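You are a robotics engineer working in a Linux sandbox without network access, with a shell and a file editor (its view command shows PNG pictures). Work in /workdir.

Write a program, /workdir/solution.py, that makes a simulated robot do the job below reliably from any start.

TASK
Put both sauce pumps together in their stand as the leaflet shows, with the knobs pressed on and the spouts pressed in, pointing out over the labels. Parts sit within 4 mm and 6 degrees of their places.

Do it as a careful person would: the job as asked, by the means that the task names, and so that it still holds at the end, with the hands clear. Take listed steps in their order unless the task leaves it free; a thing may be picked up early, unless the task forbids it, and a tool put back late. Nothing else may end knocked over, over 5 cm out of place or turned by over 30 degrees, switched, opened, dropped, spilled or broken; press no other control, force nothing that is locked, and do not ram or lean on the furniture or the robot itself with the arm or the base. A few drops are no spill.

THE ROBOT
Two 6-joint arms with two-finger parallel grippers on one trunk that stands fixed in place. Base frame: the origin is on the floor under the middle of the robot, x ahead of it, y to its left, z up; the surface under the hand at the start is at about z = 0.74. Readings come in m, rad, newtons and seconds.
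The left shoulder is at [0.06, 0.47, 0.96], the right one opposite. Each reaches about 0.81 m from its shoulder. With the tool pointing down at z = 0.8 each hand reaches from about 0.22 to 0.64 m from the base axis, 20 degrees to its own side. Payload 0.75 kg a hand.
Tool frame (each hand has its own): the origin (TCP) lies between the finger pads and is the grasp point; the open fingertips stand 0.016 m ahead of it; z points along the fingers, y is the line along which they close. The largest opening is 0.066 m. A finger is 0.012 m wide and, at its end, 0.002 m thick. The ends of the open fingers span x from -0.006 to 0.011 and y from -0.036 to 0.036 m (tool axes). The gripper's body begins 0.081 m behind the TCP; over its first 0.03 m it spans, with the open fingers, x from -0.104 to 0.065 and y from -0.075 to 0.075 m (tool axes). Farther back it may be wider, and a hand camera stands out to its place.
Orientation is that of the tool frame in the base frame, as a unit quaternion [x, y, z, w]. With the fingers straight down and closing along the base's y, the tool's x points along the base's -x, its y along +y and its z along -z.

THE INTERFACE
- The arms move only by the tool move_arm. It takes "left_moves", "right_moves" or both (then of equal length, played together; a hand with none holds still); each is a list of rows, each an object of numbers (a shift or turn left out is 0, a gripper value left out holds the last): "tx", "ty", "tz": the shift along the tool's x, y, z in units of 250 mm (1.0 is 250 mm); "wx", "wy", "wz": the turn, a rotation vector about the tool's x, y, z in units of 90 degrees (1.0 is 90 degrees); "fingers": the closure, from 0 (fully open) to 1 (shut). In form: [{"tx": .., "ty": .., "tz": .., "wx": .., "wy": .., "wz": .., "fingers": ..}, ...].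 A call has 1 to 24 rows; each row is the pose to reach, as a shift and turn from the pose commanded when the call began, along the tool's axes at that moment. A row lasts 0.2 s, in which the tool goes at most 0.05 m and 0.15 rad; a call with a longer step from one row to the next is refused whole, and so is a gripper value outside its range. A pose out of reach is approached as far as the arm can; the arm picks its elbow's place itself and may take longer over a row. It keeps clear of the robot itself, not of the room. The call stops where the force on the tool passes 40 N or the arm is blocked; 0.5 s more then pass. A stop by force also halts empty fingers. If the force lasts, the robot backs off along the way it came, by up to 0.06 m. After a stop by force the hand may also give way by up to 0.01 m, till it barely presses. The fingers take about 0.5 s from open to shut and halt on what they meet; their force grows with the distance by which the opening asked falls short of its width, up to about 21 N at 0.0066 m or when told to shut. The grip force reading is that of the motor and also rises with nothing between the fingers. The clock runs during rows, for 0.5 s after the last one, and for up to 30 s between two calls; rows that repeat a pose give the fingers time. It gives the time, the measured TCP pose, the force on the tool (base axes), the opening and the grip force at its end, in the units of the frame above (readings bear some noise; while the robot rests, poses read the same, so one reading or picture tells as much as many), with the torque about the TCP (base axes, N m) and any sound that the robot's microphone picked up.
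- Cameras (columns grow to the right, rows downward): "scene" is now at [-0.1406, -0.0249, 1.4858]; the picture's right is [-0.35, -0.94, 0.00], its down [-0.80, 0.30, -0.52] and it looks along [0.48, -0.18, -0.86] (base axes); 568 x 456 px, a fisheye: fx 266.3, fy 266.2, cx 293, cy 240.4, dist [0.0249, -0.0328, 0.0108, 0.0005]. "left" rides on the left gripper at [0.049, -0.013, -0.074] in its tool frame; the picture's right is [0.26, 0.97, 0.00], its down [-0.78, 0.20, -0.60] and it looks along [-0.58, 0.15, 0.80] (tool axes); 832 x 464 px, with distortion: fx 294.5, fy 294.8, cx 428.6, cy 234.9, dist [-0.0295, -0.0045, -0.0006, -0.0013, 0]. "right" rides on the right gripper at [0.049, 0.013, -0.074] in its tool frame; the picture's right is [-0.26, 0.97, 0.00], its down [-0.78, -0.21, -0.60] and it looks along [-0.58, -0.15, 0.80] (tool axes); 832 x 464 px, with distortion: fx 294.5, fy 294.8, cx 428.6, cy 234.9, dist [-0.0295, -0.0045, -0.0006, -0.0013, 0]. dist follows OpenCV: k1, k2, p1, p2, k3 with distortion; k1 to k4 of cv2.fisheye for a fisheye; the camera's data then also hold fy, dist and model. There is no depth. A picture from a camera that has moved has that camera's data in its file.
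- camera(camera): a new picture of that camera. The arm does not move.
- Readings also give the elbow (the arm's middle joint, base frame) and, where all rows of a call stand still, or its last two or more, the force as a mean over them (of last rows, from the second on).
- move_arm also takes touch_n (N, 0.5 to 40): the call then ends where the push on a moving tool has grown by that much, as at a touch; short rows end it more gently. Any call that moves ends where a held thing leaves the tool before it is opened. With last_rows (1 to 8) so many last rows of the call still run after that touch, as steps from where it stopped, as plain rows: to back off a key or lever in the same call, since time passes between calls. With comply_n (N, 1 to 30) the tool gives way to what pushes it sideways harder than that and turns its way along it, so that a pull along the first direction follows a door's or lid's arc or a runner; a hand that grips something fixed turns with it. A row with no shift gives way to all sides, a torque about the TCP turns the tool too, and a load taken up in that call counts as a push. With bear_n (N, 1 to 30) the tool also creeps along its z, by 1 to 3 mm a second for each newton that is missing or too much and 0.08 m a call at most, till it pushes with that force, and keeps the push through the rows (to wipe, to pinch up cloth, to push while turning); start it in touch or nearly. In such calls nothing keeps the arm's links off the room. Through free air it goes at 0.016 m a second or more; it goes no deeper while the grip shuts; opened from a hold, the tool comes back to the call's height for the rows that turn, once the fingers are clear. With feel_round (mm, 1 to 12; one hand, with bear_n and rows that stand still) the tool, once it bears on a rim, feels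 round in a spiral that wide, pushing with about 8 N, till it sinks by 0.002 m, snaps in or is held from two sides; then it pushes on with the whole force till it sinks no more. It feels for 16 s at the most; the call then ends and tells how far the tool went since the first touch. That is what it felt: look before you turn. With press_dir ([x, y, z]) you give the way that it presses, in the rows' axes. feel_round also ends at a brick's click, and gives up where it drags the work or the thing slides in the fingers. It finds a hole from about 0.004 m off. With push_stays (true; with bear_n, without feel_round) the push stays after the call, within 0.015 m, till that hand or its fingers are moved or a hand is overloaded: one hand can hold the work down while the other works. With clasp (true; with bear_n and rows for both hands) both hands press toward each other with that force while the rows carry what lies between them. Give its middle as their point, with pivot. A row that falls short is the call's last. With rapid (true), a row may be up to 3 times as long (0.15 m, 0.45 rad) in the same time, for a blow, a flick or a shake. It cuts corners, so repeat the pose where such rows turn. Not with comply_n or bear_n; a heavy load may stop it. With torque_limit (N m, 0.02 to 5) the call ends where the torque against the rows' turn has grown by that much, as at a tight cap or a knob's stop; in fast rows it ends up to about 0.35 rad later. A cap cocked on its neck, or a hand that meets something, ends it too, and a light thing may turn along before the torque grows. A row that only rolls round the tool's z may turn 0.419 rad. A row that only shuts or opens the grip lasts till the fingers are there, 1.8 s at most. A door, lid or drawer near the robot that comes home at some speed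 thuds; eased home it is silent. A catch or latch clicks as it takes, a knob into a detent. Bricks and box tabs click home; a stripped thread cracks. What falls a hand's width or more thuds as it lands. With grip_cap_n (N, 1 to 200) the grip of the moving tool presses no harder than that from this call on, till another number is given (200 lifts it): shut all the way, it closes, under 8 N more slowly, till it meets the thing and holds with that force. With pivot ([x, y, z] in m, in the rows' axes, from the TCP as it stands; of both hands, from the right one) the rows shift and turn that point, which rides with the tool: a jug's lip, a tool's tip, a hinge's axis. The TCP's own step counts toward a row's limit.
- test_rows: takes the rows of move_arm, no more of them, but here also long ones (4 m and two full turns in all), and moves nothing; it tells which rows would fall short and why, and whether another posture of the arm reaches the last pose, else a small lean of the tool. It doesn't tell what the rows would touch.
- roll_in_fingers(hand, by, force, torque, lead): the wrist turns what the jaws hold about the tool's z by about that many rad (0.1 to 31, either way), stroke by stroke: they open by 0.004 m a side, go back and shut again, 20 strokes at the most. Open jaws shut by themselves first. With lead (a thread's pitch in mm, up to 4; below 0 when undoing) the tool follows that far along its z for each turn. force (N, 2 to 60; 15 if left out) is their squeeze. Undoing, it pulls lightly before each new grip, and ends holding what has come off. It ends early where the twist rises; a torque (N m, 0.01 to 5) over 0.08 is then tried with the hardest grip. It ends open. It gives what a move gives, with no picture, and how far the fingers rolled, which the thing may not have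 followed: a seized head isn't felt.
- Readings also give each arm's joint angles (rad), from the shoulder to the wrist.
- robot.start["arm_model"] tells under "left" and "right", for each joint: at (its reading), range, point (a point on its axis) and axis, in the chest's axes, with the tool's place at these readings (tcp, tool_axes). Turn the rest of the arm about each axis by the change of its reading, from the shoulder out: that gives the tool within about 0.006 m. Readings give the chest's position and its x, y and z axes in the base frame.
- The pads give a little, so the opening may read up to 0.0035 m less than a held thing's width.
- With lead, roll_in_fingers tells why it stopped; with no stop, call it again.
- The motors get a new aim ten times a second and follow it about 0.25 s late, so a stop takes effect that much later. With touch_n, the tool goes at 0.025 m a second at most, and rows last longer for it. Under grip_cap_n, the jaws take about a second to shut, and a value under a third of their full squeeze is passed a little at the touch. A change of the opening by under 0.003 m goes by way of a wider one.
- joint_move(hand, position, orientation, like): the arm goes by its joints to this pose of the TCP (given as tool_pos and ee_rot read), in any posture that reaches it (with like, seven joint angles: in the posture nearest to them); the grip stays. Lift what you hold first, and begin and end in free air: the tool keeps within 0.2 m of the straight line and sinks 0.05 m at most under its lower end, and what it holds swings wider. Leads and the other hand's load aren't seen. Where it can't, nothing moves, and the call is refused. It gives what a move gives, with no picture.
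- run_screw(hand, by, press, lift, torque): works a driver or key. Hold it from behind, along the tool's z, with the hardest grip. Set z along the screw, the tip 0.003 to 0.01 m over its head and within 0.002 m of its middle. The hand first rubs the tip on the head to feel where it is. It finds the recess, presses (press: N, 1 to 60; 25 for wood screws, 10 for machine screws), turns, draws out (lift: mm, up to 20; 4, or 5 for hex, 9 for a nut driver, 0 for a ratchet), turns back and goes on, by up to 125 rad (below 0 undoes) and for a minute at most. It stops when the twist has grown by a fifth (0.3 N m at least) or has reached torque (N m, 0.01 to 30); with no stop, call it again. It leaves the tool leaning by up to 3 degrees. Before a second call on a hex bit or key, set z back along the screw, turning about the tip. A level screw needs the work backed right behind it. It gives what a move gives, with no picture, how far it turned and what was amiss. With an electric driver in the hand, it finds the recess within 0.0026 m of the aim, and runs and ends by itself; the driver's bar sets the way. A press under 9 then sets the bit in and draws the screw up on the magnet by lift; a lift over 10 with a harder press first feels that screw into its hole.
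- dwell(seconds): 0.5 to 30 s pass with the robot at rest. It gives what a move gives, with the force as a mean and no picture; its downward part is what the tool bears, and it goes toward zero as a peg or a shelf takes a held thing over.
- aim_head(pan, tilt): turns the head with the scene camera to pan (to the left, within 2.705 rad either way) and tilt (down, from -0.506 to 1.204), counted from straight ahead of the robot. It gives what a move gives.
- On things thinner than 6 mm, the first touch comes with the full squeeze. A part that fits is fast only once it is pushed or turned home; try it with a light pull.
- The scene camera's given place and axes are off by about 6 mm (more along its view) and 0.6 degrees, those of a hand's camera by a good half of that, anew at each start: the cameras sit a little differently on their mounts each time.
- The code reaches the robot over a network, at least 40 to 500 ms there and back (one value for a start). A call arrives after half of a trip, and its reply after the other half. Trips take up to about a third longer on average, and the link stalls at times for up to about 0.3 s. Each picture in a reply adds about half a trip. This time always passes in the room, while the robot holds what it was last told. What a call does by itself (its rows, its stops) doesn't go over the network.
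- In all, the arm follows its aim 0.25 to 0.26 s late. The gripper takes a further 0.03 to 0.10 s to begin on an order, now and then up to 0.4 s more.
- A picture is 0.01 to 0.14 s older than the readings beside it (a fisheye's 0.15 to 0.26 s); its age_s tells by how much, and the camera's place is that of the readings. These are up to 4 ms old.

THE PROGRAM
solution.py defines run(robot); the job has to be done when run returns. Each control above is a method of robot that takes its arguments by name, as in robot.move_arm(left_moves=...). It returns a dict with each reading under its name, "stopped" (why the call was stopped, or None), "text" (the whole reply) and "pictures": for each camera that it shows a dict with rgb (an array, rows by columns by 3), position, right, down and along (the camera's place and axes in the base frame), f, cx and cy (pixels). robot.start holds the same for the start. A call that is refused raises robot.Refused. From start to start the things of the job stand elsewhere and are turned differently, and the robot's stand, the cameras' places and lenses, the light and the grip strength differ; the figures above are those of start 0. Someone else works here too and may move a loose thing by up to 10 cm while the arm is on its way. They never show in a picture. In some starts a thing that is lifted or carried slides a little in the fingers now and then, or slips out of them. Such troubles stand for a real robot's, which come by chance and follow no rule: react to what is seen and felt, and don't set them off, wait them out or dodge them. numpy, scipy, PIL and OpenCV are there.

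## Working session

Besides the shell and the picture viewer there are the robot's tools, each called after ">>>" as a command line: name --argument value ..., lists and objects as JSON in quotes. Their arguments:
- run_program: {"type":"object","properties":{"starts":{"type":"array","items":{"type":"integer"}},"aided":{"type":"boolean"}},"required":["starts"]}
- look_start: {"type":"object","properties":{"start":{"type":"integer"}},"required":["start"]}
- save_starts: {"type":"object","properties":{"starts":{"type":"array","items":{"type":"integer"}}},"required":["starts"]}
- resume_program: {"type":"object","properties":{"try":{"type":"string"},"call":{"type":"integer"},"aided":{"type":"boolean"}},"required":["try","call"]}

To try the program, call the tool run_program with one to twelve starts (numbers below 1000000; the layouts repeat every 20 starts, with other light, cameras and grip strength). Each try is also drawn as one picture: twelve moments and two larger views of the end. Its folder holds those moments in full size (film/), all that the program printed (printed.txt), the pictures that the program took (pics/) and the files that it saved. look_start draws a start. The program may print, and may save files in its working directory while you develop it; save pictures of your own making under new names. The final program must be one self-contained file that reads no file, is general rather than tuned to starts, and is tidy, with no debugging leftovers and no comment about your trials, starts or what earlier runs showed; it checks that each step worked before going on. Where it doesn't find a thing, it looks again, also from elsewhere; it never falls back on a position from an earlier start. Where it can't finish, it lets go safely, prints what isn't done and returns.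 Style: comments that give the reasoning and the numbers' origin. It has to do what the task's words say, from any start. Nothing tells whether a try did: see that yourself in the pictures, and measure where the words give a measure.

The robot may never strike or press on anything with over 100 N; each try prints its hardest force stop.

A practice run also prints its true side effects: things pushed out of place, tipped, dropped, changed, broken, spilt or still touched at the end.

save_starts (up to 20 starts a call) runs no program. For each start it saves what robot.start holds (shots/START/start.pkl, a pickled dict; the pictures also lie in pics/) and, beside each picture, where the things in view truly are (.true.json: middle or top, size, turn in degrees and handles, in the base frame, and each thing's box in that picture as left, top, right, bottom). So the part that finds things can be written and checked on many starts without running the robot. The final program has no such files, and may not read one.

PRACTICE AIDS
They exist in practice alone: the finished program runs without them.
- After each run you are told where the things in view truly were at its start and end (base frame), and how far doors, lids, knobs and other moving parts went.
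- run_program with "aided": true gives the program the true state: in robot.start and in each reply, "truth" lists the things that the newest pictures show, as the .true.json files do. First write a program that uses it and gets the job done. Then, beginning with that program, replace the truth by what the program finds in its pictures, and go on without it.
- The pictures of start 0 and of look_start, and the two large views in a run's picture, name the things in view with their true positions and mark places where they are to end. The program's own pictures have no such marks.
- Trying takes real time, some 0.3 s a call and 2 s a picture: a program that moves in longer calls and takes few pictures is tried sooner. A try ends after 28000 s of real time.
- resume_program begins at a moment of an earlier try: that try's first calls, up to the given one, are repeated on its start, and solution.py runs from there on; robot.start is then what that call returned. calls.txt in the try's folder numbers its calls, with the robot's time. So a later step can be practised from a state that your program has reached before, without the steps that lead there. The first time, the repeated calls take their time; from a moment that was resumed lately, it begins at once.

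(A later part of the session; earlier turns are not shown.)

```bash
cd /workdir; cat dev/f_bench.py
```

```text
# ---------------------------------------------------------------------------
# The bench: what stands where, kept up to date by looking.
# ---------------------------------------------------------------------------

TABLE = 0.74
COLOURS = {"left": ("red", RED), "right": ("yellow", YELLOW)}  # the leaflet: ketchup on the left
OTHER = {"left": "right", "right": "left"}
LEVEL = spread(1, 0.01, 0.01, 1)  # a thing that stands where it was last seen


class Part(Thing):
    """A part of the pump on one side of the stand."""

    def __init__(self, kind, side, tray):
        self.kind, self.side, self.tray, self.done = kind, side, tray, False
        self.doubt, self.snapped = LEVEL, False
        self.facts = KINDS[kind]
        colour_name, colour = COLOURS[side]
        outward = 1 if tray.name.startswith("left") else -1
        self.usual_mesh, self.lying_mesh = self.facts.mesh(colour), self.facts.lying_mesh(colour)
        super().__init__(f"{kind} of the {colour_name} pump", self.usual_mesh,
                         pose(self.facts.nest * [1, outward, 1] * MM), tray)

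    def upright(self):
        return tilt_of(self.T) < 20 * DEG


class Gate:
    """A narrow place on a part's way: the part's foot has to pass a point of another thing."""

    def __init__(self, part, thing, height, depth):
        self.part, self.thing, self.depth = part, thing, depth
        self.point = np.r_[part.seat[:2, 3] * (thing is part.base), height]

    def at(self):
        return apply(self.thing.T, self.point)

    def rise(self):
        """How far the part is above its seat when it comes to the gate."""
        return (self.at() - apply(self.part.base.T, self.part.seat[:3, 3]))[2]


class Bench:
    def __init__(self, robot):
        self.robot = robot
        self.arms = {side: Arm(robot, side) for side in COLOURS}
        for side, arm in self.arms.items():
            arm.partner = self.arms[OTHER[side]]
        self.trays = {side: Thing(side + " tray", tray_mesh(arm.outward)) for side, arm in self.arms.items()}
        self.stand = Thing("stand", stand_mesh())
        # Pistons and knobs come in the tray of the other pump's jar.
        self.parts = {(kind, side): Part(kind, side, self.trays[OTHER[side] if kind in ("piston", "knob") else side])
                      for kind in KINDS for side in COLOURS}
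        for (kind, side), part in self.parts.items():
            part.base = self.parts.get((part.facts.base, side), self.stand)
            part.seat = pose(part.facts.seat * [1, self.arms[side].outward, 1])
            part.gates = [Gate(part, self.parts.get((met, side), self.stand), height, depth)
                          for met, height, depth in part.facts.gates]

    def idle(self):
        return [arm for arm in self.arms.values() if arm.held is None]

    def holder(self, part):
        return next((arm for arm in self.arms.values() if arm.held is part), None)

    def fixtures(self):
        return [t for t in (*self.trays.values(), self.stand, *self.parts.values()) if t is self.stand or not t.lost]

    def things(self):
        return self.fixtures() + [t for arm in self.arms.values() for t in (arm.tool, *arm.tips, *arm.stubs)]

    def scene_view(self):
        picture = self.robot.camera(camera="scene")["pictures"]["scene"]
        return View(picture, Thing("scene camera", None, camera_pose(picture)))

    def find_trays(self, view):
        """The trays are the two large blue patches on the table."""
        spots = grid((0.35, 0.003), (0.65, 0.003)) + [0.6, 0]
        shape = (len(np.unique(spots[:, 0])), -1)
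        uv = view.project(np.c_[spots, np.full(len(spots), TABLE + 8 * MM)]).reshape(*shape, 2)
        blue = (sample(view.tints[..., 0], uv) > 0.5).astype(np.uint8)
        blue = cv2.morphologyEx(blue, cv2.MORPH_OPEN, np.ones((3, 3)))
        _, labels, stats, _ = cv2.connectedComponentsWithStats(blue)
        large = np.argsort(-stats[1:, cv2.CC_STAT_AREA])[:2] + 1
        # At least a third of a tray's 330 x 270 mm must show.
        if len(large) < 2 or stats[large[1], cv2.CC_STAT_AREA] * 0.003 ** 2 < 0.03:
            raise Trouble("the trays are not in view")
        patches = sorted((spots[labels.ravel() == k] for k in large), key=lambda p: -p[:, 1].mean())
        for (side, tray), patch in zip(self.trays.items(), patches):
            middle, _, angle = cv2.minAreaRect(patch.astype(np.float32))
            tray.T = pose((*middle, TABLE + 4 * MM), yaw=((angle + 45) % 90 - 45) * DEG)
            tray.T = tray.T @ pose((0, -5 * MM * self.arms[side].outward, 0))

    def hunt(self, views, thing, trials, shifts, doubt, width=3.0):
        """Try a thing at each of some poses with each of some shifts; keep the best if it shows."""
        last, ranked, fits = thing.T, [], []
        others = [t for t in self.things() if not t.rides_on(thing)]
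        targets = [thing] + [t for t in self.fixtures() if t.rides_on(thing) and t is not thing]
        floors = list(self.trays.values())
        middles = cKDTree([apply(t.T, t.mesh.middle) for t in others if t not in floors])
        for T in trials:
            thing.T, poses = T, all_shifted(T, shifts)
            scores = sum(search(view, targets, targets + floors, thing, poses, width) for view in views)
            # The other pump's parts look the same.
            scores[middles.query(apply(T, thing.mesh.middle) + shifts)[0] < 8 * MM] = -1
            ranked.append((scores.max(), poses[scores.argmax()]))
        for _, T in sorted(ranked, key=lambda pair: -pair[0])[:8]:
            thing.T = T
            found = fit(views, targets, targets + others, {thing: doubt}, (round(2 * width), 3))
            share, weight = support(found)
            fits.append((share * weight / (weight + 10), thing.T))  # a few edges may match by chance
        share, T = max(fits, key=lambda pair: pair[0])
        note('hunt', thing.name, len(trials), 'trials', np.array([f[0] for f in fits]), T[:3, 3] * 1000, np.degrees([tilt_of(T), yaw_of(T)]))  # dev
        thing.T = T  # dev
        show('hunt', views, find_edges(views, targets, targets + others, 3))  # dev
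        thing.T = T if share > 0.4 else last
        return share > 0.4

    def find_stand(self, view):
        """Try the stand all over the table between the trays; its labels mark its front."""
        middle = (self.trays["left"].at + self.trays["right"].at) / 2
        trials = [pose((*middle[:2], TABLE), yaw=yaw) for yaw in np.arange(-60, 61, 6) * DEG]
        return self.hunt([view], self.stand, trials, grid((0.24, 0.006), (0.2, 0.006), (0, 1)),
                         spread(6, 0.01, 0.01, 5), width=2.0)

    def calibrate(self, arm, view):
        """Find how the camera sits on its mount from the open fingertips in its picture."""
        camera, tips, given = arm.camera, list(arm.tips), arm.mount
        poses = [camera.parent.T @ shifted(given, shift) for shift in grid(*[(9 * MM, 1.5 * MM)] * 3)]
        camera.T = poses[search(view, tips, tips, camera, poses, width=4.0).argmax()]
        found = fit([view], tips, tips, {camera: spread(3, 3, 0.35, 0.35)}, (10, 5, 3), {camera: given})
        if support(found)[0] < 0.6:
            raise Trouble(f"the {arm.side} camera does not show its fingers")

    def orient(self, arm, view, targets, turns=9.0):
        """Find a hand that may be several degrees off: its joints' zeros are not yet known."""
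        T = arm.tool.T
        for half, step, width in ((turns, 1.5, 6.0), (2.0, 0.5, 3.0)):
            axes = arm.camera.T[:3, :3]
            poses = [nudged(arm.camera.T, np.r_[0, 0, 0, axes @ angles * DEG])
                     for angles in grid((half, step), (half, step), (half, 2 * step))]
            best = poses[search(view, targets, self.things(), arm.camera, poses, width).argmax()]
            arm.tool.T = best @ inv(arm.camera.local)
        return fit([view], targets, self.things(), {arm.tool: spread(12, 12, 5, 5)}, (12, 6, 3), {arm.tool: T})

    def look(self, arms, near, needed=(), loose=(), reaches=(12, 5, 3)):
        """Take pictures with these hands; fit them and the `loose` things to what is near a place.

        Returns the matches. Nothing is learnt from pictures that do not show the `needed` things."""
        self.views, loose = [arm.view() for arm in arms], dict(loose)
        targets = [t for t in self.fixtures() if norm(apply(t.T, t.mesh.middle) - near) < 0.1 + t.mesh.radius]
        # The stand may get nudged against the trays, so only the one in question is the measure.
        anchor, trays = needed[0].root if needed else None, []
        if anchor in (self.stand, *self.trays.values()) and anchor not in loose:
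            targets = [t for t in targets if t.root is anchor or t in needed]
            if anchor is self.stand:  # a held part may hide most of it; the trays then steady the fit
                trays = list(self.trays.values())
        seated = [part for part in self.parts.values() if part.done and part in targets]
        # Near the place of its last picture, a hand is four times as well known as far from it.
        free = {arm.tool: spread(3, 3, 0.8, 0.8) * min(1, 0.25 + span(arm.sightings[-1][1], arm.tool.T) / 0.2)
                for arm in arms}
        free |= {t: t.facts.slack for t in seated} | {tray: spread(1.5, 0.7, 0.15, 0.3) for tray in trays} | loose
        before = {thing: thing.local for thing in free}
        found = fit(self.views, targets + trays, self.things(), free, reaches, {t: t.seat for t in seated})
        for t in free:  # dev
            if t not in seated + trays or t in needed: note('   ', t.name.ljust(26), tw(twist_between(before[t] if t.parent is None else t.parent.T @ before[t], t.T)), 'sd', tw(DOUBT[t]), np.array(support([e for e in found if (e.view.camera.rides_on(t) if t.name.endswith('hand') else e.thing is t or e.thing.parent is t and t.mesh is None)])))  # dev
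        note('    needed', *[f'{t.name} {np.array(support(found, *[u for u in targets if u.rides_on(t)]))}' for t in needed])  # dev
        show('look', self.views, found)  # dev
        dump_look(self, self.views, f'look{CALLS[0]:04d}.pkl', before)  # dev
        for tray in trays:
            tray.local = before[tray]
        for thing in needed:
            share, weight = support(found, thing, *[t for t in targets if t.rides_on(thing)])
            # By chance, up to a tenth of a part's edges match, and up to 0.3 of the stand's straight
            # grey ones. A thing that is all but hidden has the benefit of the doubt.
            if (share * weight + 1) / (weight + 2) < (0.36 if thing is self.stand else 0.22):
                for moved, local in before.items():
                    moved.local = local
                raise Missing(thing)
        for arm in arms:
            arm.learn()
        return found

    def survey(self, aside):
        """Find trays and stand from the head, then closely with the hands, which also places these.

        `aside` (m) shifts all points of view."""
        for arm in self.arms.values():
            arm.jump(pose(arm.shoulder + [0.28, 0, 0.04], tool_axes(0, 0)))
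        # From the head, the middle of the table lies 0.85 rad below level.
        self.robot.aim_head(pan=5 * aside, tilt=0.85)
        scene = self.scene_view()
        self.find_trays(scene)
        trays = list(self.trays.values())
        fit([scene], trays + list(self.parts.values()), [t for t in self.things() if t is not self.stand],
            {tray: spread(10, 0.01, 0.01, 5) for tray in trays}, (6, 3))
        if not self.find_stand(scene):
            raise Trouble("the stand is not in view")

        views, sightings = [], {side: [] for side in self.arms}
        for side, arm in self.arms.items():
            tray = self.trays[side]
            own = [tray] + [part for part in self.parts.values() if part.tray is tray]
            arm.move(pose((*(tray.at[:2] - [0.12, aside]), 0.98), tool_axes(0, 0)))
            view = arm.view()
            self.calibrate(arm, view)
            found = self.orient(arm, view, own)
            for over_stand in (False, True):
                if over_stand:
                    place = (0.38 + aside, self.stand.at[1] + 0.1 * arm.outward, 0.96)
                    arm.move(pose(place, tool_axes(-0.3 * arm.outward, 0.1)))
                    view = arm.view()
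                    found = self.orient(arm, view, self.fixtures(), turns=3.0)
                note('survey', side, np.array(support(found)), np.array(support(found, self.stand)))  # dev
                if support(found)[0] < 0.35:
                    raise Trouble(f"the {side} camera does not show the trays")
                arm.learn()
                views.append(view)
                sightings[side].append((arm.q, arm.leave_behind(view)))
            arm.move(pose((0.36, tray.at[1], 0.99), tool_axes(0, 0)))
        free = {view.camera.parent: spread(8, 8, 2, 2) for view in views} | {scene.camera: spread(8, 8, 0.6, 0.6)}
        free |= {thing: spread(8, 0.01, 0.01, 2) for thing in trays + [self.stand]}
        found = fit(views + [scene], self.fixtures(), self.fixtures(), free, (8, 4, 3))
        for side, arm in self.arms.items():
            arm.learn([(q, tool.T) for q, tool in sightings[side]])
            arm.rest = np.zeros(6)
            arm.read(arm.reply)
        show('survey', views + [scene], found)  # dev
```

```bash
cd /workdir; sed -n 1,330p dev/h_work.py
```

```text
# ---------------------------------------------------------------------------
# Getting about, and finding things again.
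# ---------------------------------------------------------------------------

def travel(bench, arm, goal):
    """Go to a pose by a clear way."""
    way = Room(bench, arm).route(goal, 15 * MM) or Room(bench, arm).route(goal, 8 * MM)
    if way is None:
        make_room(bench, arm)
        way = Room(bench, arm).route(goal, 8 * MM) or Room(bench, arm).route(goal, 4 * MM)
    if way is None:
        raise Trouble(f"the {arm.side} hand finds no clear way")
    arm.move(*way)


def parking(arm):
    return pose(arm.shoulder + [0.3, -0.15 * arm.outward, 0.04], tool_axes(0, 0))


def make_room(bench, arm):
    """Park the other hand, if it is empty and can get away."""
    other = arm.partner
    note('making room')  # dev
    way = Room(bench, other).route(parking(other), 5 * MM)
    if way is not None and other.held is None:
        other.move(*way)


def withdraw(bench, arm):
    """Stop pushing, and go straight up till the hand and its load are clear of everything."""
    arm.relax()
    for _ in range(5):
        if Room(bench, arm, other_poses=[]).clearance(arm.tool.T, arm.gap, arm.held) < 10 * MM:
            arm.lift(0.03)


def watch(bench, arms, point, slope=28 * DEG, distance=0.3, other_poses=None):
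    """Send the best placed of these hands where its camera sees a point; return that arm."""
    _, goal, arm = min((plan_watch(bench, arm, point, slope, distance, other_poses) + (arm,) for arm in arms),
                       key=lambda plan: plan[0])
    if goal is None:
        make_room(bench, arm)
        goal = plan_watch(bench, arm, point, slope, distance)[1]
    if goal is None:
        raise Trouble("no hand finds a place to watch from")
    if span(arm.tool.T, goal) > 0.015:
        travel(bench, arm, goal)
    if arm.opening < OPEN:
        arm.fingers(OPEN)
    return arm


def watch_both(bench, point, slope=28 * DEG):
    """Both hands see a point from the side; the nearer one backs off first."""
    arms = sorted(bench.idle(), key=lambda arm: norm(arm.tool.at - point))
    return [watch(bench, [arm], point, slope) for arm in arms]


def well(bench, part):
    """The middle of the mouth of the jar that a part goes into."""
    return apply(bench.stand.T, bench.parts["jar", part.side].seat[:3, 3]) + UP * 0.1


def find_stand(bench):
    """Find the stand after it has moved: from the head, else with a hand from above."""
    stand = bench.stand
    for arm in bench.idle():
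        travel(bench, arm, parking(arm))
    for arm in [None] + bench.idle():
        if arm is not None:
            watch(bench, [arm], stand.at, 55 * DEG, 0.36)
        if bench.find_stand(bench.scene_view() if arm is None else arm.view()):
            # The head's picture is coarse, and a hand's shows only a part of the table well.
            arm = watch(bench, bench.idle(), stand.at + UP * 0.05, 55 * DEG)
            trials = [stand.T @ pose(yaw=yaw) for yaw in np.arange(-6, 7, 3) * DEG]
            shifts = grid((0.03, 0.003), (0.03, 0.003), (0, 1))
            if bench.hunt([arm.view()], stand, trials, shifts, spread(3, 0.01, 0.01, 3)):
                return True
    return False


def floor_under(bench, point):
    """The point of the table, or of a tray's floor 4 mm above it, under a point."""
    inside = [(np.abs(apply(inv(tray.T), point) - tray.mesh.middle)[:2] < [0.162, 0.132]).all()
              for tray in bench.trays.values()]
    return np.r_[point[:2], TABLE + 4 * MM * any(inside)]


def in_barrel(bench, part):
    """Look down the barrel for the ball or the spring; each hides the bright ring that it rests on."""
    mouth = part.gates[0].at()
    bench.look([watch(bench, bench.idle(), mouth, 90 * DEG, 0.18)], mouth, [bench.stand])
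    view, radius = bench.views[0], {"ball": 6.3, "spring": 10.5}[part.kind]
    rings = np.array(lathe([(14.7, 88), (12.5, 60), (radius, part.seat[2, 3] / MM)])) * MM
    rim, wall, ring = np.median(sample(view.image, view.project(apply(part.base.T, rings))).mean(2), axis=1)
    note('  ring', round((ring - wall) / (rim - wall), 2))  # dev
    # From the dark wall (0) to the rim (1), a bare ring measures 0.45 to 0.9, a hidden one under 0.25.
    return ring < wall + 0.38 * (rim - wall)


def find_at_seat(bench, part):
    """Find a part in its seat, or stuck on the way into it."""
    part.parent, part.local = part.base, part.seat
    if part.facts.drop:
        return in_barrel(bench, part)
    arms = [watch(bench, [arm], well(bench, part), 40 * DEG) for arm in bench.idle()]
    bench.look(arms, well(bench, part), [bench.stand])
    trials = [part.base.T @ nudged(part.seat, np.r_[UP * rise, tilt, 0])
              for rise in np.arange(0, part.gates[0].rise() + 0.01, 0.02) for tilt in grid(*[(7 * DEG, 6.99 * DEG)] * 2)]
    shifts = grid((0.006, 0.002), (0.006, 0.002), (0.01, 0.002))
    return bench.hunt(bench.views, part, trials, shifts, spread(2, 2, 4, 4))


def find_part(bench, part):
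    """Find a part that has slipped or been moved: near where it was, then all over the table."""
    last = floor_under(bench, apply(part.T, part.mesh.middle))
    middle = (bench.trays["left"].at + bench.trays["right"].at) / 2
    if norm((last - well(bench, part))[:2]) < 0.06 and find_at_seat(bench, part):
        return True
    part.rest_on(None)
    for centre, reach in [(last, 0), (last, 0.12), (part.tray.at, 0.16), (middle, 0.16),
                          (2 * middle - part.tray.at, 0.16), (middle - [0.15, 0, 0], 0.16)]:
        for slope in (65 * DEG, 45 * DEG):
            arm = watch(bench, bench.idle(), centre + UP * 0.02, slope, 0.24 + 0.6 * reach)
            bench.look([arm], centre)
            # Within a tile of 80 mm, a part shows much the same edges.
            tiles = [floor_under(bench, centre + shift) for shift in grid((reach, 0.0799), (reach, 0.0799), (0, 1))]
            for part.mesh, attitudes, step in ((part.usual_mesh, [np.eye(3)], 15 if part.facts.turns else 360),
                                               (part.lying_mesh, part.facts.lies, 15)):
                trials = [T for tile in tiles for T in resting(part, tile, attitudes, step)]
                if trials and bench.hunt(bench.views, part, trials, grid((0.044, 0.002), (0.044, 0.002), (0, 1)),
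                                         spread(2, 0.7, 2, 6)):
                    part.doubt = spread(2, 0.4, 1, 3)
                    return True
    return False


def find_in_fingers(bench, part):
    """Find a held part that has slid along the pads or swung about the line between them."""
    grip = part.parent
    bench.look(list(bench.arms.values()), grip.at)
    trials = [grip.T @ pose(axes=turn([0, swing, 0])) @ part.local for swing in np.arange(-120, 121, 5) * DEG]
    shifts = grid((0.016, 0.001), (0, 1), (0.02, 0.001)) @ grip.T[:3, :3].T
    return bench.hunt(bench.views, part, trials, shifts, spread(1.5, 1.5, 3, 3))


def recover(bench):
    """After a mishap: get the hands clear and find what has gone missing."""
    for arm in bench.arms.values():
        withdraw(bench, arm)
    if bench.stand.lost:
        if not find_stand(bench):
            raise Trouble("the stand is not to be found")
        bench.stand.lost = False
        if not any(part.parent is bench.stand for part in bench.parts.values()):
            pull_stand(bench)
    for part in bench.parts.values():
        arm = bench.holder(part)
        if arm and not find_in_fingers(bench, part) and part.lost:
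            put_aside(bench, arm)
        if part.lost and not bench.holder(part) and not find_part(bench, part):
            raise Trouble(f"the {part.name} is not to be found")
        part.lost = False


def persist(bench, step, *arguments):
    """Do a step; after a mishap, take stock and do it again from where things then are."""
    for attempt in range(8):
        try:
            if attempt:
                recover(bench)
            return step(bench, *arguments)
        except Trouble as trouble:
            note('TROUBLE', attempt, trouble)  # dev
            note(traceback.format_exc(-3)); truth_now(bench)  # dev
            if isinstance(trouble, Missing):
                trouble.thing.lost = True
            elif attempt > 4:
                raise
    raise Trouble("things keep going missing")


# ---------------------------------------------------------------------------
# The stand. Where it is set out, the arms reach it only at full stretch, so it
# is drawn near for the work and pushed back afterward.
# ---------------------------------------------------------------------------

def work_place(bench):
    """Where both hands reach both wells nearly upright: midway between the trays, near the robot."""
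    corners = [apply(tray.T, [-0.12, -0.13 * bench.arms[side].outward, 0]) for side, tray in bench.trays.items()]
    return pose((0.40, (corners[0][1] + corners[1][1]) / 2, TABLE))


def near_enough(T, goal, distance, angle):
    off = twist_between(T, goal)
    return norm(off[:2]) < distance and abs(off[5]) < angle


def drag(bench, arm, goal):
    """Slide the pinched stand over the table.

    It slides at about 17 N, and at 13 N with some of its weight taken off.
    Each step keeps the lead that the last one needed."""
    stand, lead = bench.stand, None
    most = np.array([0.02, 0.008, 0, 0, 0, 5 * DEG])
    for _ in range(25):
        if near_enough(stand.T, goal, 8 * MM, 3 * DEG):
            break
        step = np.clip(twist_between(stand.T, goal), -most, most)
        lead = arm.lead_for(11 * unit(step[:3]) + 6 * UP, step) if lead is None else arm.lead()
        arm.aim(arm.ramp(nudged(stand.T, step) @ inv(stand.local), lead))
        note('  pull', tw(twist_between(stand.T, goal)), arm.reply[arm.side + '_ft_force'], arm.lead() * 1000)  # dev


def find_slid_stand(bench):
    """Look where the stand has got to; it may have slipped in the fingers by a centimetre or two."""
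    arms = watch_both(bench, bench.stand.at + UP * 0.11)
    bench.look(arms, bench.stand.at, [bench.stand], {bench.stand: spread(10, 0.01, 0.01, 5)}, (24, 12, 5, 3))


def pull_stand(bench):
    """Draw the stand to the work place by the wall between its wells."""
    stand, goal = bench.stand, work_place(bench)
    note('stand off', tw(twist_between(stand.T, goal)))  # dev
    if near_enough(stand.T, goal, 0.02, 8 * DEG):
        return
    arm, hold = plan_pull(bench)
    travel(bench, arm, arm.within_reach(backed(stand.T @ hold, 0.08)))
    bench.look([arm], stand.at, [stand], {stand: 3 * LEVEL})
    arm.opening = OPEN
    arm.move(shifted(stand.T @ hold, UP * 0.03))
    bench.look([arm], stand.at, [stand])
    arm.reach(stand.T @ hold, aside=3 * MM, height=3 * MM)
    arm.fingers(0)
    note('gap', arm.gap)  # dev
    stand.rest_on(arm.tool)
    try:
        # The wall is 42 mm thick, and more across where it is pinched askew.
        if not 0.036 < arm.gap < 0.06:
            raise Missing(stand)
        drag(bench, arm, goal)
    finally:
        stand.rest_on(None)
        stand.T = pose((*stand.at[:2], TABLE), yaw=yaw_of(stand.T))
        arm.relax()
        arm.fingers(OPEN)
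        arm.lift(0.04)
    find_slid_stand(bench)
    if not near_enough(stand.T, goal, 0.02, 8 * DEG):
        raise Trouble("the stand is not at the work place")


def push_stand(bench, home):
    """Slide the stand back to its place between both hands, each with a finger round a front corner."""
    stand, arms = bench.stand, list(bench.arms.values())
    note('push', tw(twist_between(stand.T, home)))  # dev
    if near_enough(stand.T, home, 0.04, 25 * DEG):
        return
    corners, holds = [np.array([-62, 100 * arm.outward, 28]) * MM for arm in arms], []
    for arm, corner in zip(arms, corners):
        # Turned so, the open hand stays 20 mm from the pump, and one finger reaches 15 mm round
        # the corner when the other meets the stand's end.
        axes = tool_axes(-77 * DEG * arm.outward, 35 * DEG)
        hook, prop = (axes @ (CORNERS[0] + [0, sign * arm.outward * OPEN / 2, 0]) for sign in (-1, 1))
        holds.append(pose(corner - [hook[0], *prop[1:]], axes))
    clear = [shifted(hold, [-0.012, 0.02 * arm.outward, 0]) for arm, hold in zip(arms, holds)]
    for arm, hold, beside in zip(arms, holds, clear):
        arm.fingers(OPEN)
        travel(bench, arm, stand.T @ beside)
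        bench.look([arm], stand.at, [stand])
        arm.move(stand.T @ shifted(hold, [-0.008, 0, 0]), stand.T @ hold, step=0.01)
    # Well within the 5 cm and 30 degrees allowed, and no farther than the arms easily reach.
    goal = pose(home[:3, 3] - [0.015, 0, 0], yaw=np.clip(0, *(yaw_of(home) + np.array([-20, 20]) * DEG)))
    most = np.array([0.012, 0.008, 0, 0, 0, 6 * DEG])
    try:
        for _ in range(30):
            step = np.clip(twist_between(stand.T, goal), -most, most)
            if step[0] < 5 * MM:
                break
            # With the pumps it slides at about 20 N. Pressing inward as well keeps the fingers
            # round the corners, and spares the soft waist joints.
            arms[0].aim(*[arm.ramp(nudged(stand.T, step) @ hold, arm.lead_for(np.array([10, -8 * arm.outward, 0]), step))
                          for arm, hold in zip(arms, holds)])
            left, right = (apply(arm.tool.T @ inv(hold), corner) for arm, hold, corner in zip(arms, holds, corners))
            front = pose((*(left + right)[:2] / 2, TABLE), yaw=np.arctan2(*(left - right)[1::-1]) - np.pi / 2)
            stand.T = front @ pose((-corners[0][0], 0, 0))
            note('  push', tw(twist_between(stand.T, goal))[[0, 1, 5]], 'width', round(norm(left - right) * 1000), 'z', np.array([left[2], right[2]]) * 1000 - 740, *[np.array(arm.reply[arm.side + '_ft_force']) for arm in arms])  # dev
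    finally:
        for arm in arms:
            arm.relax()
        for arm, beside in zip(arms, clear):
            arm.move(stand.T @ beside)
    find_slid_stand(bench)
    note('pushed', tw(twist_between(stand.T, home)))  # dev
    if not near_enough(stand.T, home, 0.04, 25 * DEG):
        raise Trouble("the stand is not back in its place")


# ---------------------------------------------------------------------------
# The parts.
# ---------------------------------------------------------------------------

# A held part mostly slides along the pads and swings about the line between them.
SLIDING = np.array([2 * MM, 0.8 * MM, 2 * MM, 1 * DEG, 3 * DEG, 1 * DEG])


def grasp(bench, arm, part, hold):
    """Come down on a part, looking at it twice on the way, and close the fingers on it."""
    travel(bench, arm, arm.within_reach(backed(part.T @ hold, 0.06)))
    bench.look([arm], part.at, [part], {part: part.doubt})
    arm.opening = min(OPEN, part.facts.width + PARTING + 6 * MM)
    arm.move(arm.within_reach(backed(part.T @ hold, 0.02)))
    bench.look([arm], part.at, [part], {part: part.doubt})
    arm.reach(part.T @ hold, aside=2 * MM, height=1.5 * MM)
    note('at grasp', tw(twist_between(part.T @ hold, arm.tool.T)))  # dev
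    arm.fingers(0)
    note('gap', arm.gap, 'moved', tw(twist_between(part.T @ hold, arm.tool.T)))  # dev
    # The pads give, so the opening reads about 1 mm less than the part is wide.
    if abs(arm.gap - part.facts.width + 1 * MM) > 3 * MM:
        arm.fingers(max(arm.gap, part.facts.width) + PARTING)
        raise Missing(part)


def take(bench, arm, part, hold):
    """Pick a part up, and lift it clear of what is round it."""
    grasp(bench, arm, part, hold)
    # A part that lay may swing down as it is lifted; one that is stuck in its seat has to leave it.
    lay = not part.upright()
    rise = 0.09 if lay else 0.035
    if part.parent is part.base:
```

```bash
cd /workdir; sed -n 331,599p dev/h_work.py
```

```text
        rise = max(rise, part.gates[0].rise() + 0.02)
    part.rest_on(Thing("grip", None, pose(PAD), arm.tool))
    # The fingers have centred the part between them.
    off = apply(inv(arm.tool.T) @ part.T, UP * part.facts.grip)[1]
    part.local = shifted(part.local, [0, -off, 0])
    arm.held, part.mesh = part, part.usual_mesh
    arm.lift(rise)
    note('lifted, gap', arm.gap)  # dev
    if lay:
        bench.look([arm], part.at, [part], {part.parent: SLIDING})


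def let_go(arm, parent):
    """Open the fingers a little and draw them off upward."""
    part, arm.held = arm.held, None
    part.rest_on(parent)
    arm.fingers(part.facts.width + PARTING)
    arm.lift(0.04)


def set_down(bench, arm, above, floor):
    """Take the tool to a pose above the table, then down to the height `floor` or till its load rests."""
    travel(bench, arm, above)
    bench.look([arm], floor_under(bench, arm.tool.at))
    arm.lower(shifted(above, UP * (floor - above[2, 3])), 8 * MM)
    arm.relax()
    let_go(arm, None)


def put_aside(bench, arm):
    """Put the held part on the free strip of table, however it hangs in the fingers."""
    tray = bench.trays[arm.side]
    set_down(bench, arm, pose((tray.at[0] - 0.25, tray.at[1], TABLE + 0.12), tool_axes(0, 0)), TABLE + 0.018)


def turn_over(bench, part):
    """Put a part down where, and so that, a hand can take it better."""
    plan = plan_standing(bench, part) or plan_laying(bench, part)
    if plan is not None:
        arm, hold, goal = plan
        note('turn over', arm.side, goal[:3, 3], np.degrees([tilt_of(goal), yaw_of(goal), np.pi - tilt_of(part.T @ hold), np.pi - tilt_of(goal @ hold)]))  # dev
        if arm.held is None:
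            take(bench, arm, part, hold)
        T = goal @ inv(part.T) @ arm.tool.T
        # The goal is 3.5 mm above the table; aimed 1.5 mm too deep, the part is set down lightly.
        set_down(bench, arm, shifted(T, UP * 0.02), T[2, 3] - 5 * MM)
    elif bench.holder(part):
        put_aside(bench, bench.holder(part))
    else:
        raise Trouble(f"no hand can take the {part.name}")


class Fitting:
    """A held part on its way to its seat, with the other hand's camera watching."""

    def __init__(self, bench, arm, spin):
        self.bench, self.arm, self.part, self.spin = bench, arm, arm.held, spin

    def offset(self, gate):
        return self.part.at - gate.at()

    def tool_at(self, gate, height):
        """The tool's pose with the part square to its seat and at a height over the gate."""
        axes = self.part.base.T[:3, :3] @ turn(UP * self.spin)
        return pose(gate.at() + axes[:, 2] * height, axes) @ inv(self.part.T) @ self.arm.tool.T

    def look(self, gate):
        bench, part = self.bench, self.part
        bench.look([self.arm, self.arm.partner], gate.at(), [bench.stand, part], {part.parent: SLIDING}, (16, 7, 3))
        if not part.facts.turns:
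            self.spin = yaw_of(inv(part.base.T) @ part.T)
        note('  seen', self.offset(gate) * 1000, tw(twist_between(part.base.T @ pose(yaw=self.spin), part.T))[3:], 'pad', apply(inv(part.T) @ self.arm.tool.T, PAD) * 1000)  # dev

    def press(self):
        """Push harder and harder till the part snaps home, as it does at 5 to 18 N."""
        arm = self.arm
        for force in range(7, 27, 3):
            if arm.snapped:
                break
            arm.aim([arm.q + arm.lead_for(-UP * force)] * 3)
            note('  press', force, self.offset(self.part.gates[-1]) * 1000, arm.force())  # dev

    def enter(self, gate):
        """Take the part through a gate, and from the last one on to its seat.

        Where it lands on the rim, it is drawn back and lined up again."""
        arm, facts, last = self.arm, self.part.facts, gate is self.part.gates[-1]
        # Aimed 2 mm too deep, a part is set down with about 2 N.
        depth = gate.rise() - (facts.drop or -2 * MM) if last else gate.depth + 4 * MM
        for _ in range(4):
            if self.offset(gate)[2] < 4 * MM:
                arm.lift(7 * MM - self.offset(gate)[2])
            arm.lower(self.tool_at(gate, 7 * MM), 0.018)
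            self.look(gate)
            arm.reach(self.tool_at(gate, 4 * MM), aside=1 * MM, height=2 * MM)
            arm.lower(self.tool_at(gate, -min(depth, 7 * MM)), 7 * MM)
            if depth > 7 * MM and self.offset(gate)[2] < -2 * MM and not arm.snapped:
                arm.lower(self.tool_at(gate, -depth), 0.012)
            if facts.snaps and self.offset(gate)[2] < -1.5 * MM:
                self.press()
            if last and not facts.drop:
                arm.relax()
            if arm.snapped:
                return
            self.look(gate)
            # The ball has 4.5 mm of room in the barrel; the rest cannot be so deep unless they are in.
            if self.offset(gate)[2] < -gate.depth and norm(self.offset(gate)[:2]) < (4 if gate.depth < 0 else 6) * MM:
                return
        raise Trouble(f"the {self.part.name} does not enter the {gate.thing.name}")

    def carry_out(self):
        bench, arm, part, first = self.bench, self.arm, self.part, self.part.gates[0]
        travel(bench, arm, self.tool_at(first, 0.025))
        self.look(first)
        arm.snapped = False
        try:
            for gate in part.gates:
                self.enter(gate)
        except Trouble:
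            # Once it has snapped in, lifting the part would pull the pump apart.
            if not arm.snapped or arm.held is None:
                raise
        note('  above seat', (part.at - apply(part.base.T, part.seat[:3, 3])) * 1000)  # dev
        part.snapped = arm.snapped
        part.T = part.base.T @ part.seat
        let_go(arm, part.base)


def misplaced(part):
    """Whether a part is off its seat by more than the task's 4 mm and 6 degrees, less a margin."""
    off = twist_between(part.seat, part.local)
    askew = part.facts.turns > 0 and abs(off[5]) > 4 * DEG
    # A snap shows better than a picture that a part is home.
    return askew or not part.snapped and (norm(off[:3]) > 3 * MM or norm(off[3:5]) > 5 * DEG)


def swivel(bench, part):
    """Turn a part straight that has snapped in askew."""
    plan = plan_move(bench, part, [(0, part.base.T @ part.seat)], 0.02)
    if plan is None:
        raise Trouble(f"no hand can turn the {part.name}")
    arm, hold, _ = plan
    grasp(bench, arm, part, hold)
    turned = part.T @ pose(yaw=-twist_between(part.seat, part.local)[5])
    note('swivel', arm.side, tw(twist_between(part.seat, part.local)))  # dev
    try:
        arm.move(turned @ inv(part.T) @ arm.tool.T)
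    finally:
        part.local = part.seat
        arm.fingers(part.facts.width + PARTING)
    arm.lift(0.04)


def look_over(bench, parts):
    """Measure from both sides where some parts of one pump are."""
    middle, slope = well(bench, parts[0]), 28 * DEG
    spout = next((part for part in parts if part.kind == "spout"), None)
    if spout is not None:  # its turn shows best from higher up, with the nozzle between the fingers
        middle, slope = apply(spout.base.T @ spout.seat, spout.mesh.middle), 45 * DEG
    doubts = {part: spread(1.5, 2, 2, 2 if part.facts.turns else 0.01) for part in parts}
    found = bench.look(watch_both(bench, middle, slope), middle, [bench.stand, *parts], doubts | {bench.stand: LEVEL})
    # The stem matches however the spout is turned, and makes up to half of its edges.
    if spout is not None and support(found, spout)[0] < 0.55:
        trials = [spout.T @ pose(yaw=yaw) for yaw in np.arange(0, 360, 6) * DEG]
        bench.hunt(bench.views, spout, trials, np.zeros((1, 3)), spread(1.5, 2, 2, 8))
    for part in parts:
        part.doubt = doubts[part]
        note('  placed', part.name, tw(twist_between(part.seat, part.local)), np.array(support(found, part)))  # dev


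def inspect(bench, part):
    """See that a part sits in its place: from the side, or down the barrel if it is hidden in it."""
    if not part.facts.drop:
        look_over(bench, [part])
    elif not in_barrel(bench, part):
        raise Missing(part)
    if misplaced(part):
        raise Trouble(f"the {part.name} does not sit right")


def assemble(bench, part):
    """Bring a part from where it is to its place."""
    note('=====', part.name)  # dev
    if part.snapped and misplaced(part):
        swivel(bench, part)
    elif part.parent is not part.base or misplaced(part):
        plan = plan_fitting(bench, part)
        if plan is None:
            turn_over(bench, part)
            raise Missing(part)
        arm, hold, goal = plan
        note('plan', arm.side, 'lean', np.degrees(np.arccos(-hold[2, 2])).round(), arm.inverse(part.T @ hold), arm.inverse(goal @ hold))  # dev
        rises = np.linspace(0, part.gates[0].rise() + 0.05 - part.facts.drop, 4)
        watch(bench, [arm.partner], well(bench, part),
              other_poses=[arm.tool.T] + [shifted(goal @ hold, UP * rise) for rise in rises])
        if arm.held is None:
            take(bench, arm, part, hold)
        Fitting(bench, arm, yaw_of(inv(part.base.T) @ goal)).carry_out()
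    inspect(bench, part)
    truth_now(bench)  # dev
    part.done = True
    save(bench)  # dev


# ---------------------------------------------------------------------------
# The job.
# ---------------------------------------------------------------------------

def get_bearings(bench):
    """Survey the bench; if something does not show, look from elsewhere."""
    for aside in (0, 0.04, -0.04):
        try:
            return bench.survey(aside)
        except (Trouble, bench.robot.Refused) as trouble:
            note('TROUBLE survey', trouble)  # dev
            last = trouble
    raise last


def check_pumps(bench):
    """Look at both pumps once more, with every part that shows free to be out of its place."""
    for side in COLOURS:
        parts = [bench.parts[kind, side] for kind in ("jar", "lid", "spout", "knob")]
        look_over(bench, parts)
        for part in parts:
            part.done = not misplaced(part)
            if part.snapped and not part.done:
                assemble(bench, part)


def stand_down(bench):
    """Put down what a hand still holds, and take both hands away."""
    for arm in bench.arms.values():
        try:
            withdraw(bench, arm)
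            if arm.held is not None:
                put_aside(bench, arm)
            travel(bench, arm, parking(arm))
        except (Trouble, bench.robot.Refused) as trouble:
            print(f"The {arm.side} hand is not parked: {trouble}.")


def attempt(bench, step, *arguments):
    """A step that the job can go on without."""
    try:
        persist(bench, step, *arguments)
    except Trouble as trouble:
        print(f"Going on, though {trouble}.")
        recover(bench)


def run(robot):
    bench = Bench(robot)
    try:
        if not restore(bench): get_bearings(bench); bench.home = bench.stand.T; attempt(bench, pull_stand)  # dev
        home = bench.home; save(bench)  # dev
        #final get_bearings(bench)
        #final home = bench.stand.T
        #final attempt(bench, pull_stand)
        for part in bench.parts.values():
            if part.done: continue  # dev
            persist(bench, assemble, part)
        attempt(bench, push_stand, home)
        persist(bench, check_pumps)
    except (Trouble, robot.Refused) as trouble:
        print(f"Stopped: {trouble}.")
    stand_down(bench)
    left = [part.name for part in bench.parts.values() if not part.done]
    print("Not in place: " + ", ".join(left) + "." if left else "Both pumps are together.")
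```

```bash
cd /workdir; cat dev/c_parts.py
```

```text
# Sizes in mm, measured from close pictures of the parts. Each part's frame has
# its origin in the middle of its foot and z up; x runs away from the labels.

def tray_mesh(outward):
    """The tray with its nests; the origin is on its floor."""
    rim = slab([(0, 0, 0, -4), (164, 134, 11, -4), (165, 135, 11.5, 8.3), (164, 134, 10.5, 9.8),
                (163, 133, 9.5, 8.3), (162, 132, 8.5, 0), (0, 0, 0, 0)], 5 * outward, n=6)
    ring = lathe([(15.7, -1), (15.7, 10), (12.7, 10), (12.7, 0)])
    tee = lathe([(7.5, -1), (7.5, 12), (0, 12)], n=20)
    socket = lathe([(8.5, -1), (8.5, 11), (0, 11)], 21.5, 20)
    post = lathe([(3.5, -1), (3.5, 39.5), (0, 39.5)], -3.5, 12)
    nests = [("piston", ring), ("ball", tee), ("spout", socket), ("spout", post)]
    return Mesh((BLUE, rim), *[(BLUE, rings + KINDS[kind].nest * [1, outward, 1]) for kind, rings in nests],
                grain=4 * MM)


def stand_mesh():
    walls = [block((-62, -46, -100, 100, 0), (-62, -46, -100, 100, 46.8), (-62, -61.7, -100, 100, 49.9)),
             block((46, 62, -100, 100, 0), (46, 62, -100, 100, 46.8), (61.7, 62, -100, 100, 49.9)),
             block((-46, 46, -21, 21, 0), (-46, 46, -21, 21, 45.8), (-46, 46, -18.2, 18.2, 50)),
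             block((-46, 46, 79, 100, 0), (-46, 46, 79, 100, 45.8), (-46, 46, 81.8, 100, 50)),
             block((-46, 46, -100, -79, 0), (-46, 46, -100, -79, 45.8), (-46, 46, -100, -81.8, 50)),
             block((-46, 46, -80, 80, 0), (-46, 46, -80, 80, 8))]
    labels = [(colour, block((-62.2, -61, y, y + 80, 15), (-62.2, -61, y, y + 80, 41)))
              for colour, y in ((RED, 10), (YELLOW, -90))]
    return Mesh(*[(STEEL, wall) for wall in walls], *labels, crease=20 * DEG, grain=3 * MM)


def jar_mesh(colour):
    wall = slab([(0, 0, 0, 0), (45, 28, 3.3, 0), (45, 28, 3.3, 94.2), (44.2, 27.2, 2.5, 95),
                 (42.6, 25.6, 1, 95), (42.6, 25.6, 1, 3), (0, 0, 0, 3)])
    seat = lathe([(21.9, 3), (21.9, 24), (21.1, 24), (16.6, 19.5), (16.6, 4), (0, 4)])
    return Mesh((colour, wall), (colour, seat))


def barrel_mesh(_):
    return Mesh((STEEL, lathe([(0, 0), (15.2, 0), (16, 0.8), (16, 87.6), (14.5, 88), (12.5, 86.4), (12.5, 4), (0, 4)])))


def ball_mesh(_):
    return Mesh((WHITE, lathe([(8 * np.sin(a), 8 - 8 * np.cos(a)) for a in np.linspace(0, np.pi, 13)], n=24)))


def spring_mesh(_):
    """Seen from above or from close by, the coils merge into a tube."""
    wall = [(10.25, 0), (11.1, 0.4), (11.4, 1.2), (11.4, 34.8), (11.1, 35.6), (10.25, 36),
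            (9.4, 35.6), (9.1, 34.8), (9.1, 1.2), (9.4, 0.4), (10.25, 0)]
    return Mesh((STEEL, lathe(wall)), crease=np.pi)


def coil_mesh(_):
    """A spring that lies shows its six turns of 2.5 mm wire between two closed rings."""
    t = np.linspace(0, 1, 85)
    coil = np.c_[-10.25 * np.sin(12 * np.pi * t), 10.25 * np.cos(12 * np.pi * t), 1.25 + 33.5 * t]
    rings = [lathe([(10.25 + 1.25 * np.sin(a), z - 1.25 * np.cos(a)) for a in np.linspace(0, 2 * np.pi, 7)], n=20)
             for z in (1.25, 34.75)]
    return Mesh(*[(STEEL, wire) for wire in (pipe(coil, 1.25, UP, 6), *rings)], crease=np.pi)


def piston_mesh(colour):
    return Mesh((colour, lathe([(0, 0), (12, 0), (12, 18), (5.9, 18), (5.9, 71.5), (3.9, 72),
                                (3.9, 79.7), (2.6, 81), (0, 81)])))


def lid_mesh(_):
    plate = block((-46.2, 46.2, -29.4, 29.4, 7), (-46.2, 46.2, -29.4, 29.4, 10.7))
    # Four wedges underneath lead the lid into the jar from up to 3 mm off.
    wedges = [block((-36.2, 36.2, 22.1, 22.5, 0), (-36.2, 36.2, 22.1, 25, 7)),
              block((38.8, 39.2, -19.2, 19.2, 0), (38.8, 42, -19.2, 19.2, 7))]
    wedges += [np.array(wedge) * [-1, -1, 1] for wedge in wedges]
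    guide = lathe([(12, 9), (12, 24.7), (6.9, 24.7), (6.9, 10.7)])
    socket = lathe([(8.9, 9), (8.9, 22.9), (6.2, 22.9), (4.6, 21.2), (4.6, 13), (0, 13)], -31.2)
    return Mesh(*[(STEEL, rings) for rings in (plate, *wedges, guide, socket)])


def spout_mesh(_):
    bend = [(-7 + 7 * np.cos(a), 0, 34.8 + 7 * np.sin(a)) for a in np.linspace(0, np.pi / 2, 5)]
    nozzle = [(-35.8, 0, 41.8), (-38.2, 0, 41.4), (-40.2, 0, 40.2), (-41.7, 0, 38.3), (-46.2, 0, 30.2)]
    stem = lathe([(0, 0), (3.5, 0), (4.5, 1), (4.5, 9), (7.3, 9), (7.3, 25.5), (5.8, 27), (0, 27)], n=24)
    return Mesh((STEEL, stem), (STEEL, pipe([(0, 0, 26)] + bend + nozzle, 4.5, (0, 1, 0), 16)))


def knob_mesh(colour):
    return Mesh((colour, lathe([(0, 0), (8.9, 0), (8.9, 12.8), (16, 12.8), (16, 21.8), (13, 25), (0, 25)])))


# The azimuths from which the fingers can take a round place, two flat sides, or an end wall.
ROUND, FLAT, ENDWISE = np.arange(-180, 180, 15) * DEG, np.array([-180, 0]) * DEG, np.array([-90, 90]) * DEG


class Kind:
    """What there is to know about one kind of part; lengths are given in mm, angles in degrees.

    nest: its place in a tray, y counting outward.
    base, seat: the kind of thing that it goes into, and where.
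    slack: the spread of its pose in that seat, from the gaps round it.
    grips: places for the pads, each as x, z, the width there and the azimuths. It is fitted by the
        first; the others serve if it has fallen over.
    gates: the narrow places on the way to the seat, each as the kind of thing that it meets,
        the height on that thing, and the depth past it at which the part's foot is surely through.
    drop: how far it has to fall, as the fingers do not fit into the barrel.
    snaps: whether it is pressed home.
    turns: how many turns look alike; 0 if it is round.
    stands, lies: the ways in which its shape lets it rest on a flat surface, fit for use or not,
        as rotation vectors.
    lying_mesh: its looks when it lies, if they differ."""

    def __init__(self, mesh, nest, base, seat, slack, grips, gates,
                 drop=0, snaps=False, turns=0, stands=((0, 0, 0),), lies=(), lying_mesh=None):
        self.mesh, self.lying_mesh = mesh, lying_mesh or mesh
        self.base, self.drop, self.snaps, self.turns = base, drop * MM, snaps, turns
        self.nest, self.seat, self.slack = np.array(nest, float), np.array(seat) * MM, spread(*slack)
        self.grips = [(np.array([x, 0, z]) * MM, width * MM, azimuths) for x, z, width, azimuths in grips]
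        self.gates = [(kind, height * MM, depth * MM) for kind, height, depth in gates]
        self.stands, self.lies = ([turn(np.array(vector) * DEG) for vector in ways] for ways in (stands, lies))


# In the leaflet's order.
KINDS = {
    "jar": Kind(jar_mesh, nest=(85, 75, 0), base="stand", seat=(0, 50, 8), slack=(0.7, 0.2, 0.2, 0.7),
                grips=[(x, z, 56, FLAT) for z in (82, 48, 15) for x in (0, -30, 30)]
                + [(x, 87, 2.4, ENDWISE) for x in (-43.8, 43.8)],
                gates=[("stand", 50, 38)], turns=2, lies=[(90, 0, 0), (0, 90, 0), (0, 180, 0)]),
    "barrel": Kind(barrel_mesh, nest=(110, 0, 0), base="jar", seat=(0, 0, 4), slack=(0.5, 0.2, 0.8, 0.01),
                   grips=[(0, z, 31.5, ROUND) for z in (78, 55, 33, 10)],
                   gates=[("jar", 95, 5), ("jar", 24, 16)], lies=[(0, 90, 0), (0, 180, 0)]),
    "ball": Kind(ball_mesh, nest=(-110, -75, 10), base="barrel", seat=(0, 0, 4), slack=(0.5, 0.2, 0.01, 0.01),
                 grips=[(0, 10.5, 16, ROUND)], gates=[("barrel", 88, -5)], drop=83),
    "spring": Kind(spring_mesh, nest=(-35, -75, 0), base="barrel", seat=(0, 0, 22), slack=(0.7, 0.2, 0.5, 0.01),
                   grips=[(0, z, 22, ROUND) for z in (29, 18, 7)], gates=[("barrel", 88, 5)], drop=52,
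                   stands=[(0, 0, 0), (0, 180, 0)], lies=[(0, 90, 0)], lying_mesh=coil_mesh),
    "piston": Kind(piston_mesh, nest=(100, -75, 0), base="barrel", seat=(0, 0, 58), slack=(0.5, 1, 3, 0.01),
                   grips=[(0, 63, 12, ROUND), (0, 35, 12, ROUND), (0, 10, 24, ROUND)],
                   gates=[("barrel", 88, 26)], lies=[(0, 98.5, 0)]),
    "lid": Kind(lid_mesh, nest=(-60, 75, 0), base="jar", seat=(0, 0, 88), slack=(0.6, 0.4, 0.3, 0.7),
                grips=[(0, 22, 24, ROUND)] + [(x, 9, 58.8, FLAT) for x in (0, -30, 30)],
                gates=[("piston", 81, 18), ("jar", 95, 4)], turns=1, lies=[(0, 176, 0), (140, 0, 0), (-140, 0, 0)]),
    "spout": Kind(spout_mesh, nest=(25.5, -7, 2), base="lid", seat=(-31.2, 0, 13.3), slack=(0.3, 0.5, 1, 4),
                  grips=[(0, 21, 14.6, ROUND), (0, 31, 9, ROUND)], gates=[("lid", 22.9, 8.6)], snaps=True, turns=1,
                  stands=[], lies=[(94, 0, 0), (-94, 0, 0)]),
    "knob": Kind(knob_mesh, nest=(-100, -7, 0), base="piston", seat=(0, 0, 72), slack=(0.3, 0.5, 1, 0.01),
                 grips=[(0, z, 32, ROUND) for z in (21, 17, 13)], gates=[("piston", 81, 8)], snaps=True,
                 lies=[(0, 61, 0), (0, 90, 0), (0, 180, 0)]),
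}


def finger_meshes(sign):
    """The tip of a finger, and the rest of it, with y counted from its pad."""
    def part(*levels):
        return block(*[(x0, x1, *sorted((sign * y0, sign * y1)), z) for x0, x1, y0, y1, z in levels])
    waist = (-16.4, 18.7, 4.1, 19.5, -30)
    return (Mesh((BLACK, part(waist, (-1.1, 9, 0.1, 1.1, 15.8))[1:]), crease=np.pi),
            Mesh((BLACK, part((-28, 28, 4, 42, -81), (-27, 29, 4, 38, -50), waist)), grain=6 * MM))


def body_mesh():
    """The gripper's housing, its camera and the bracket opposite, in the tool's frame."""
    boxes = [(-32, 32, -75, 75, -130, -81), (-40, 40, -35, 35, -210, -130),
             (32, 66, -28, 28, -105, -78), (-125, -32, -28, 28, -150, -96)]
    return Mesh(*[(BLACK, block((*box[:4], box[4]), (*box[:4], box[5]))) for box in boxes], grain=10 * MM)
```

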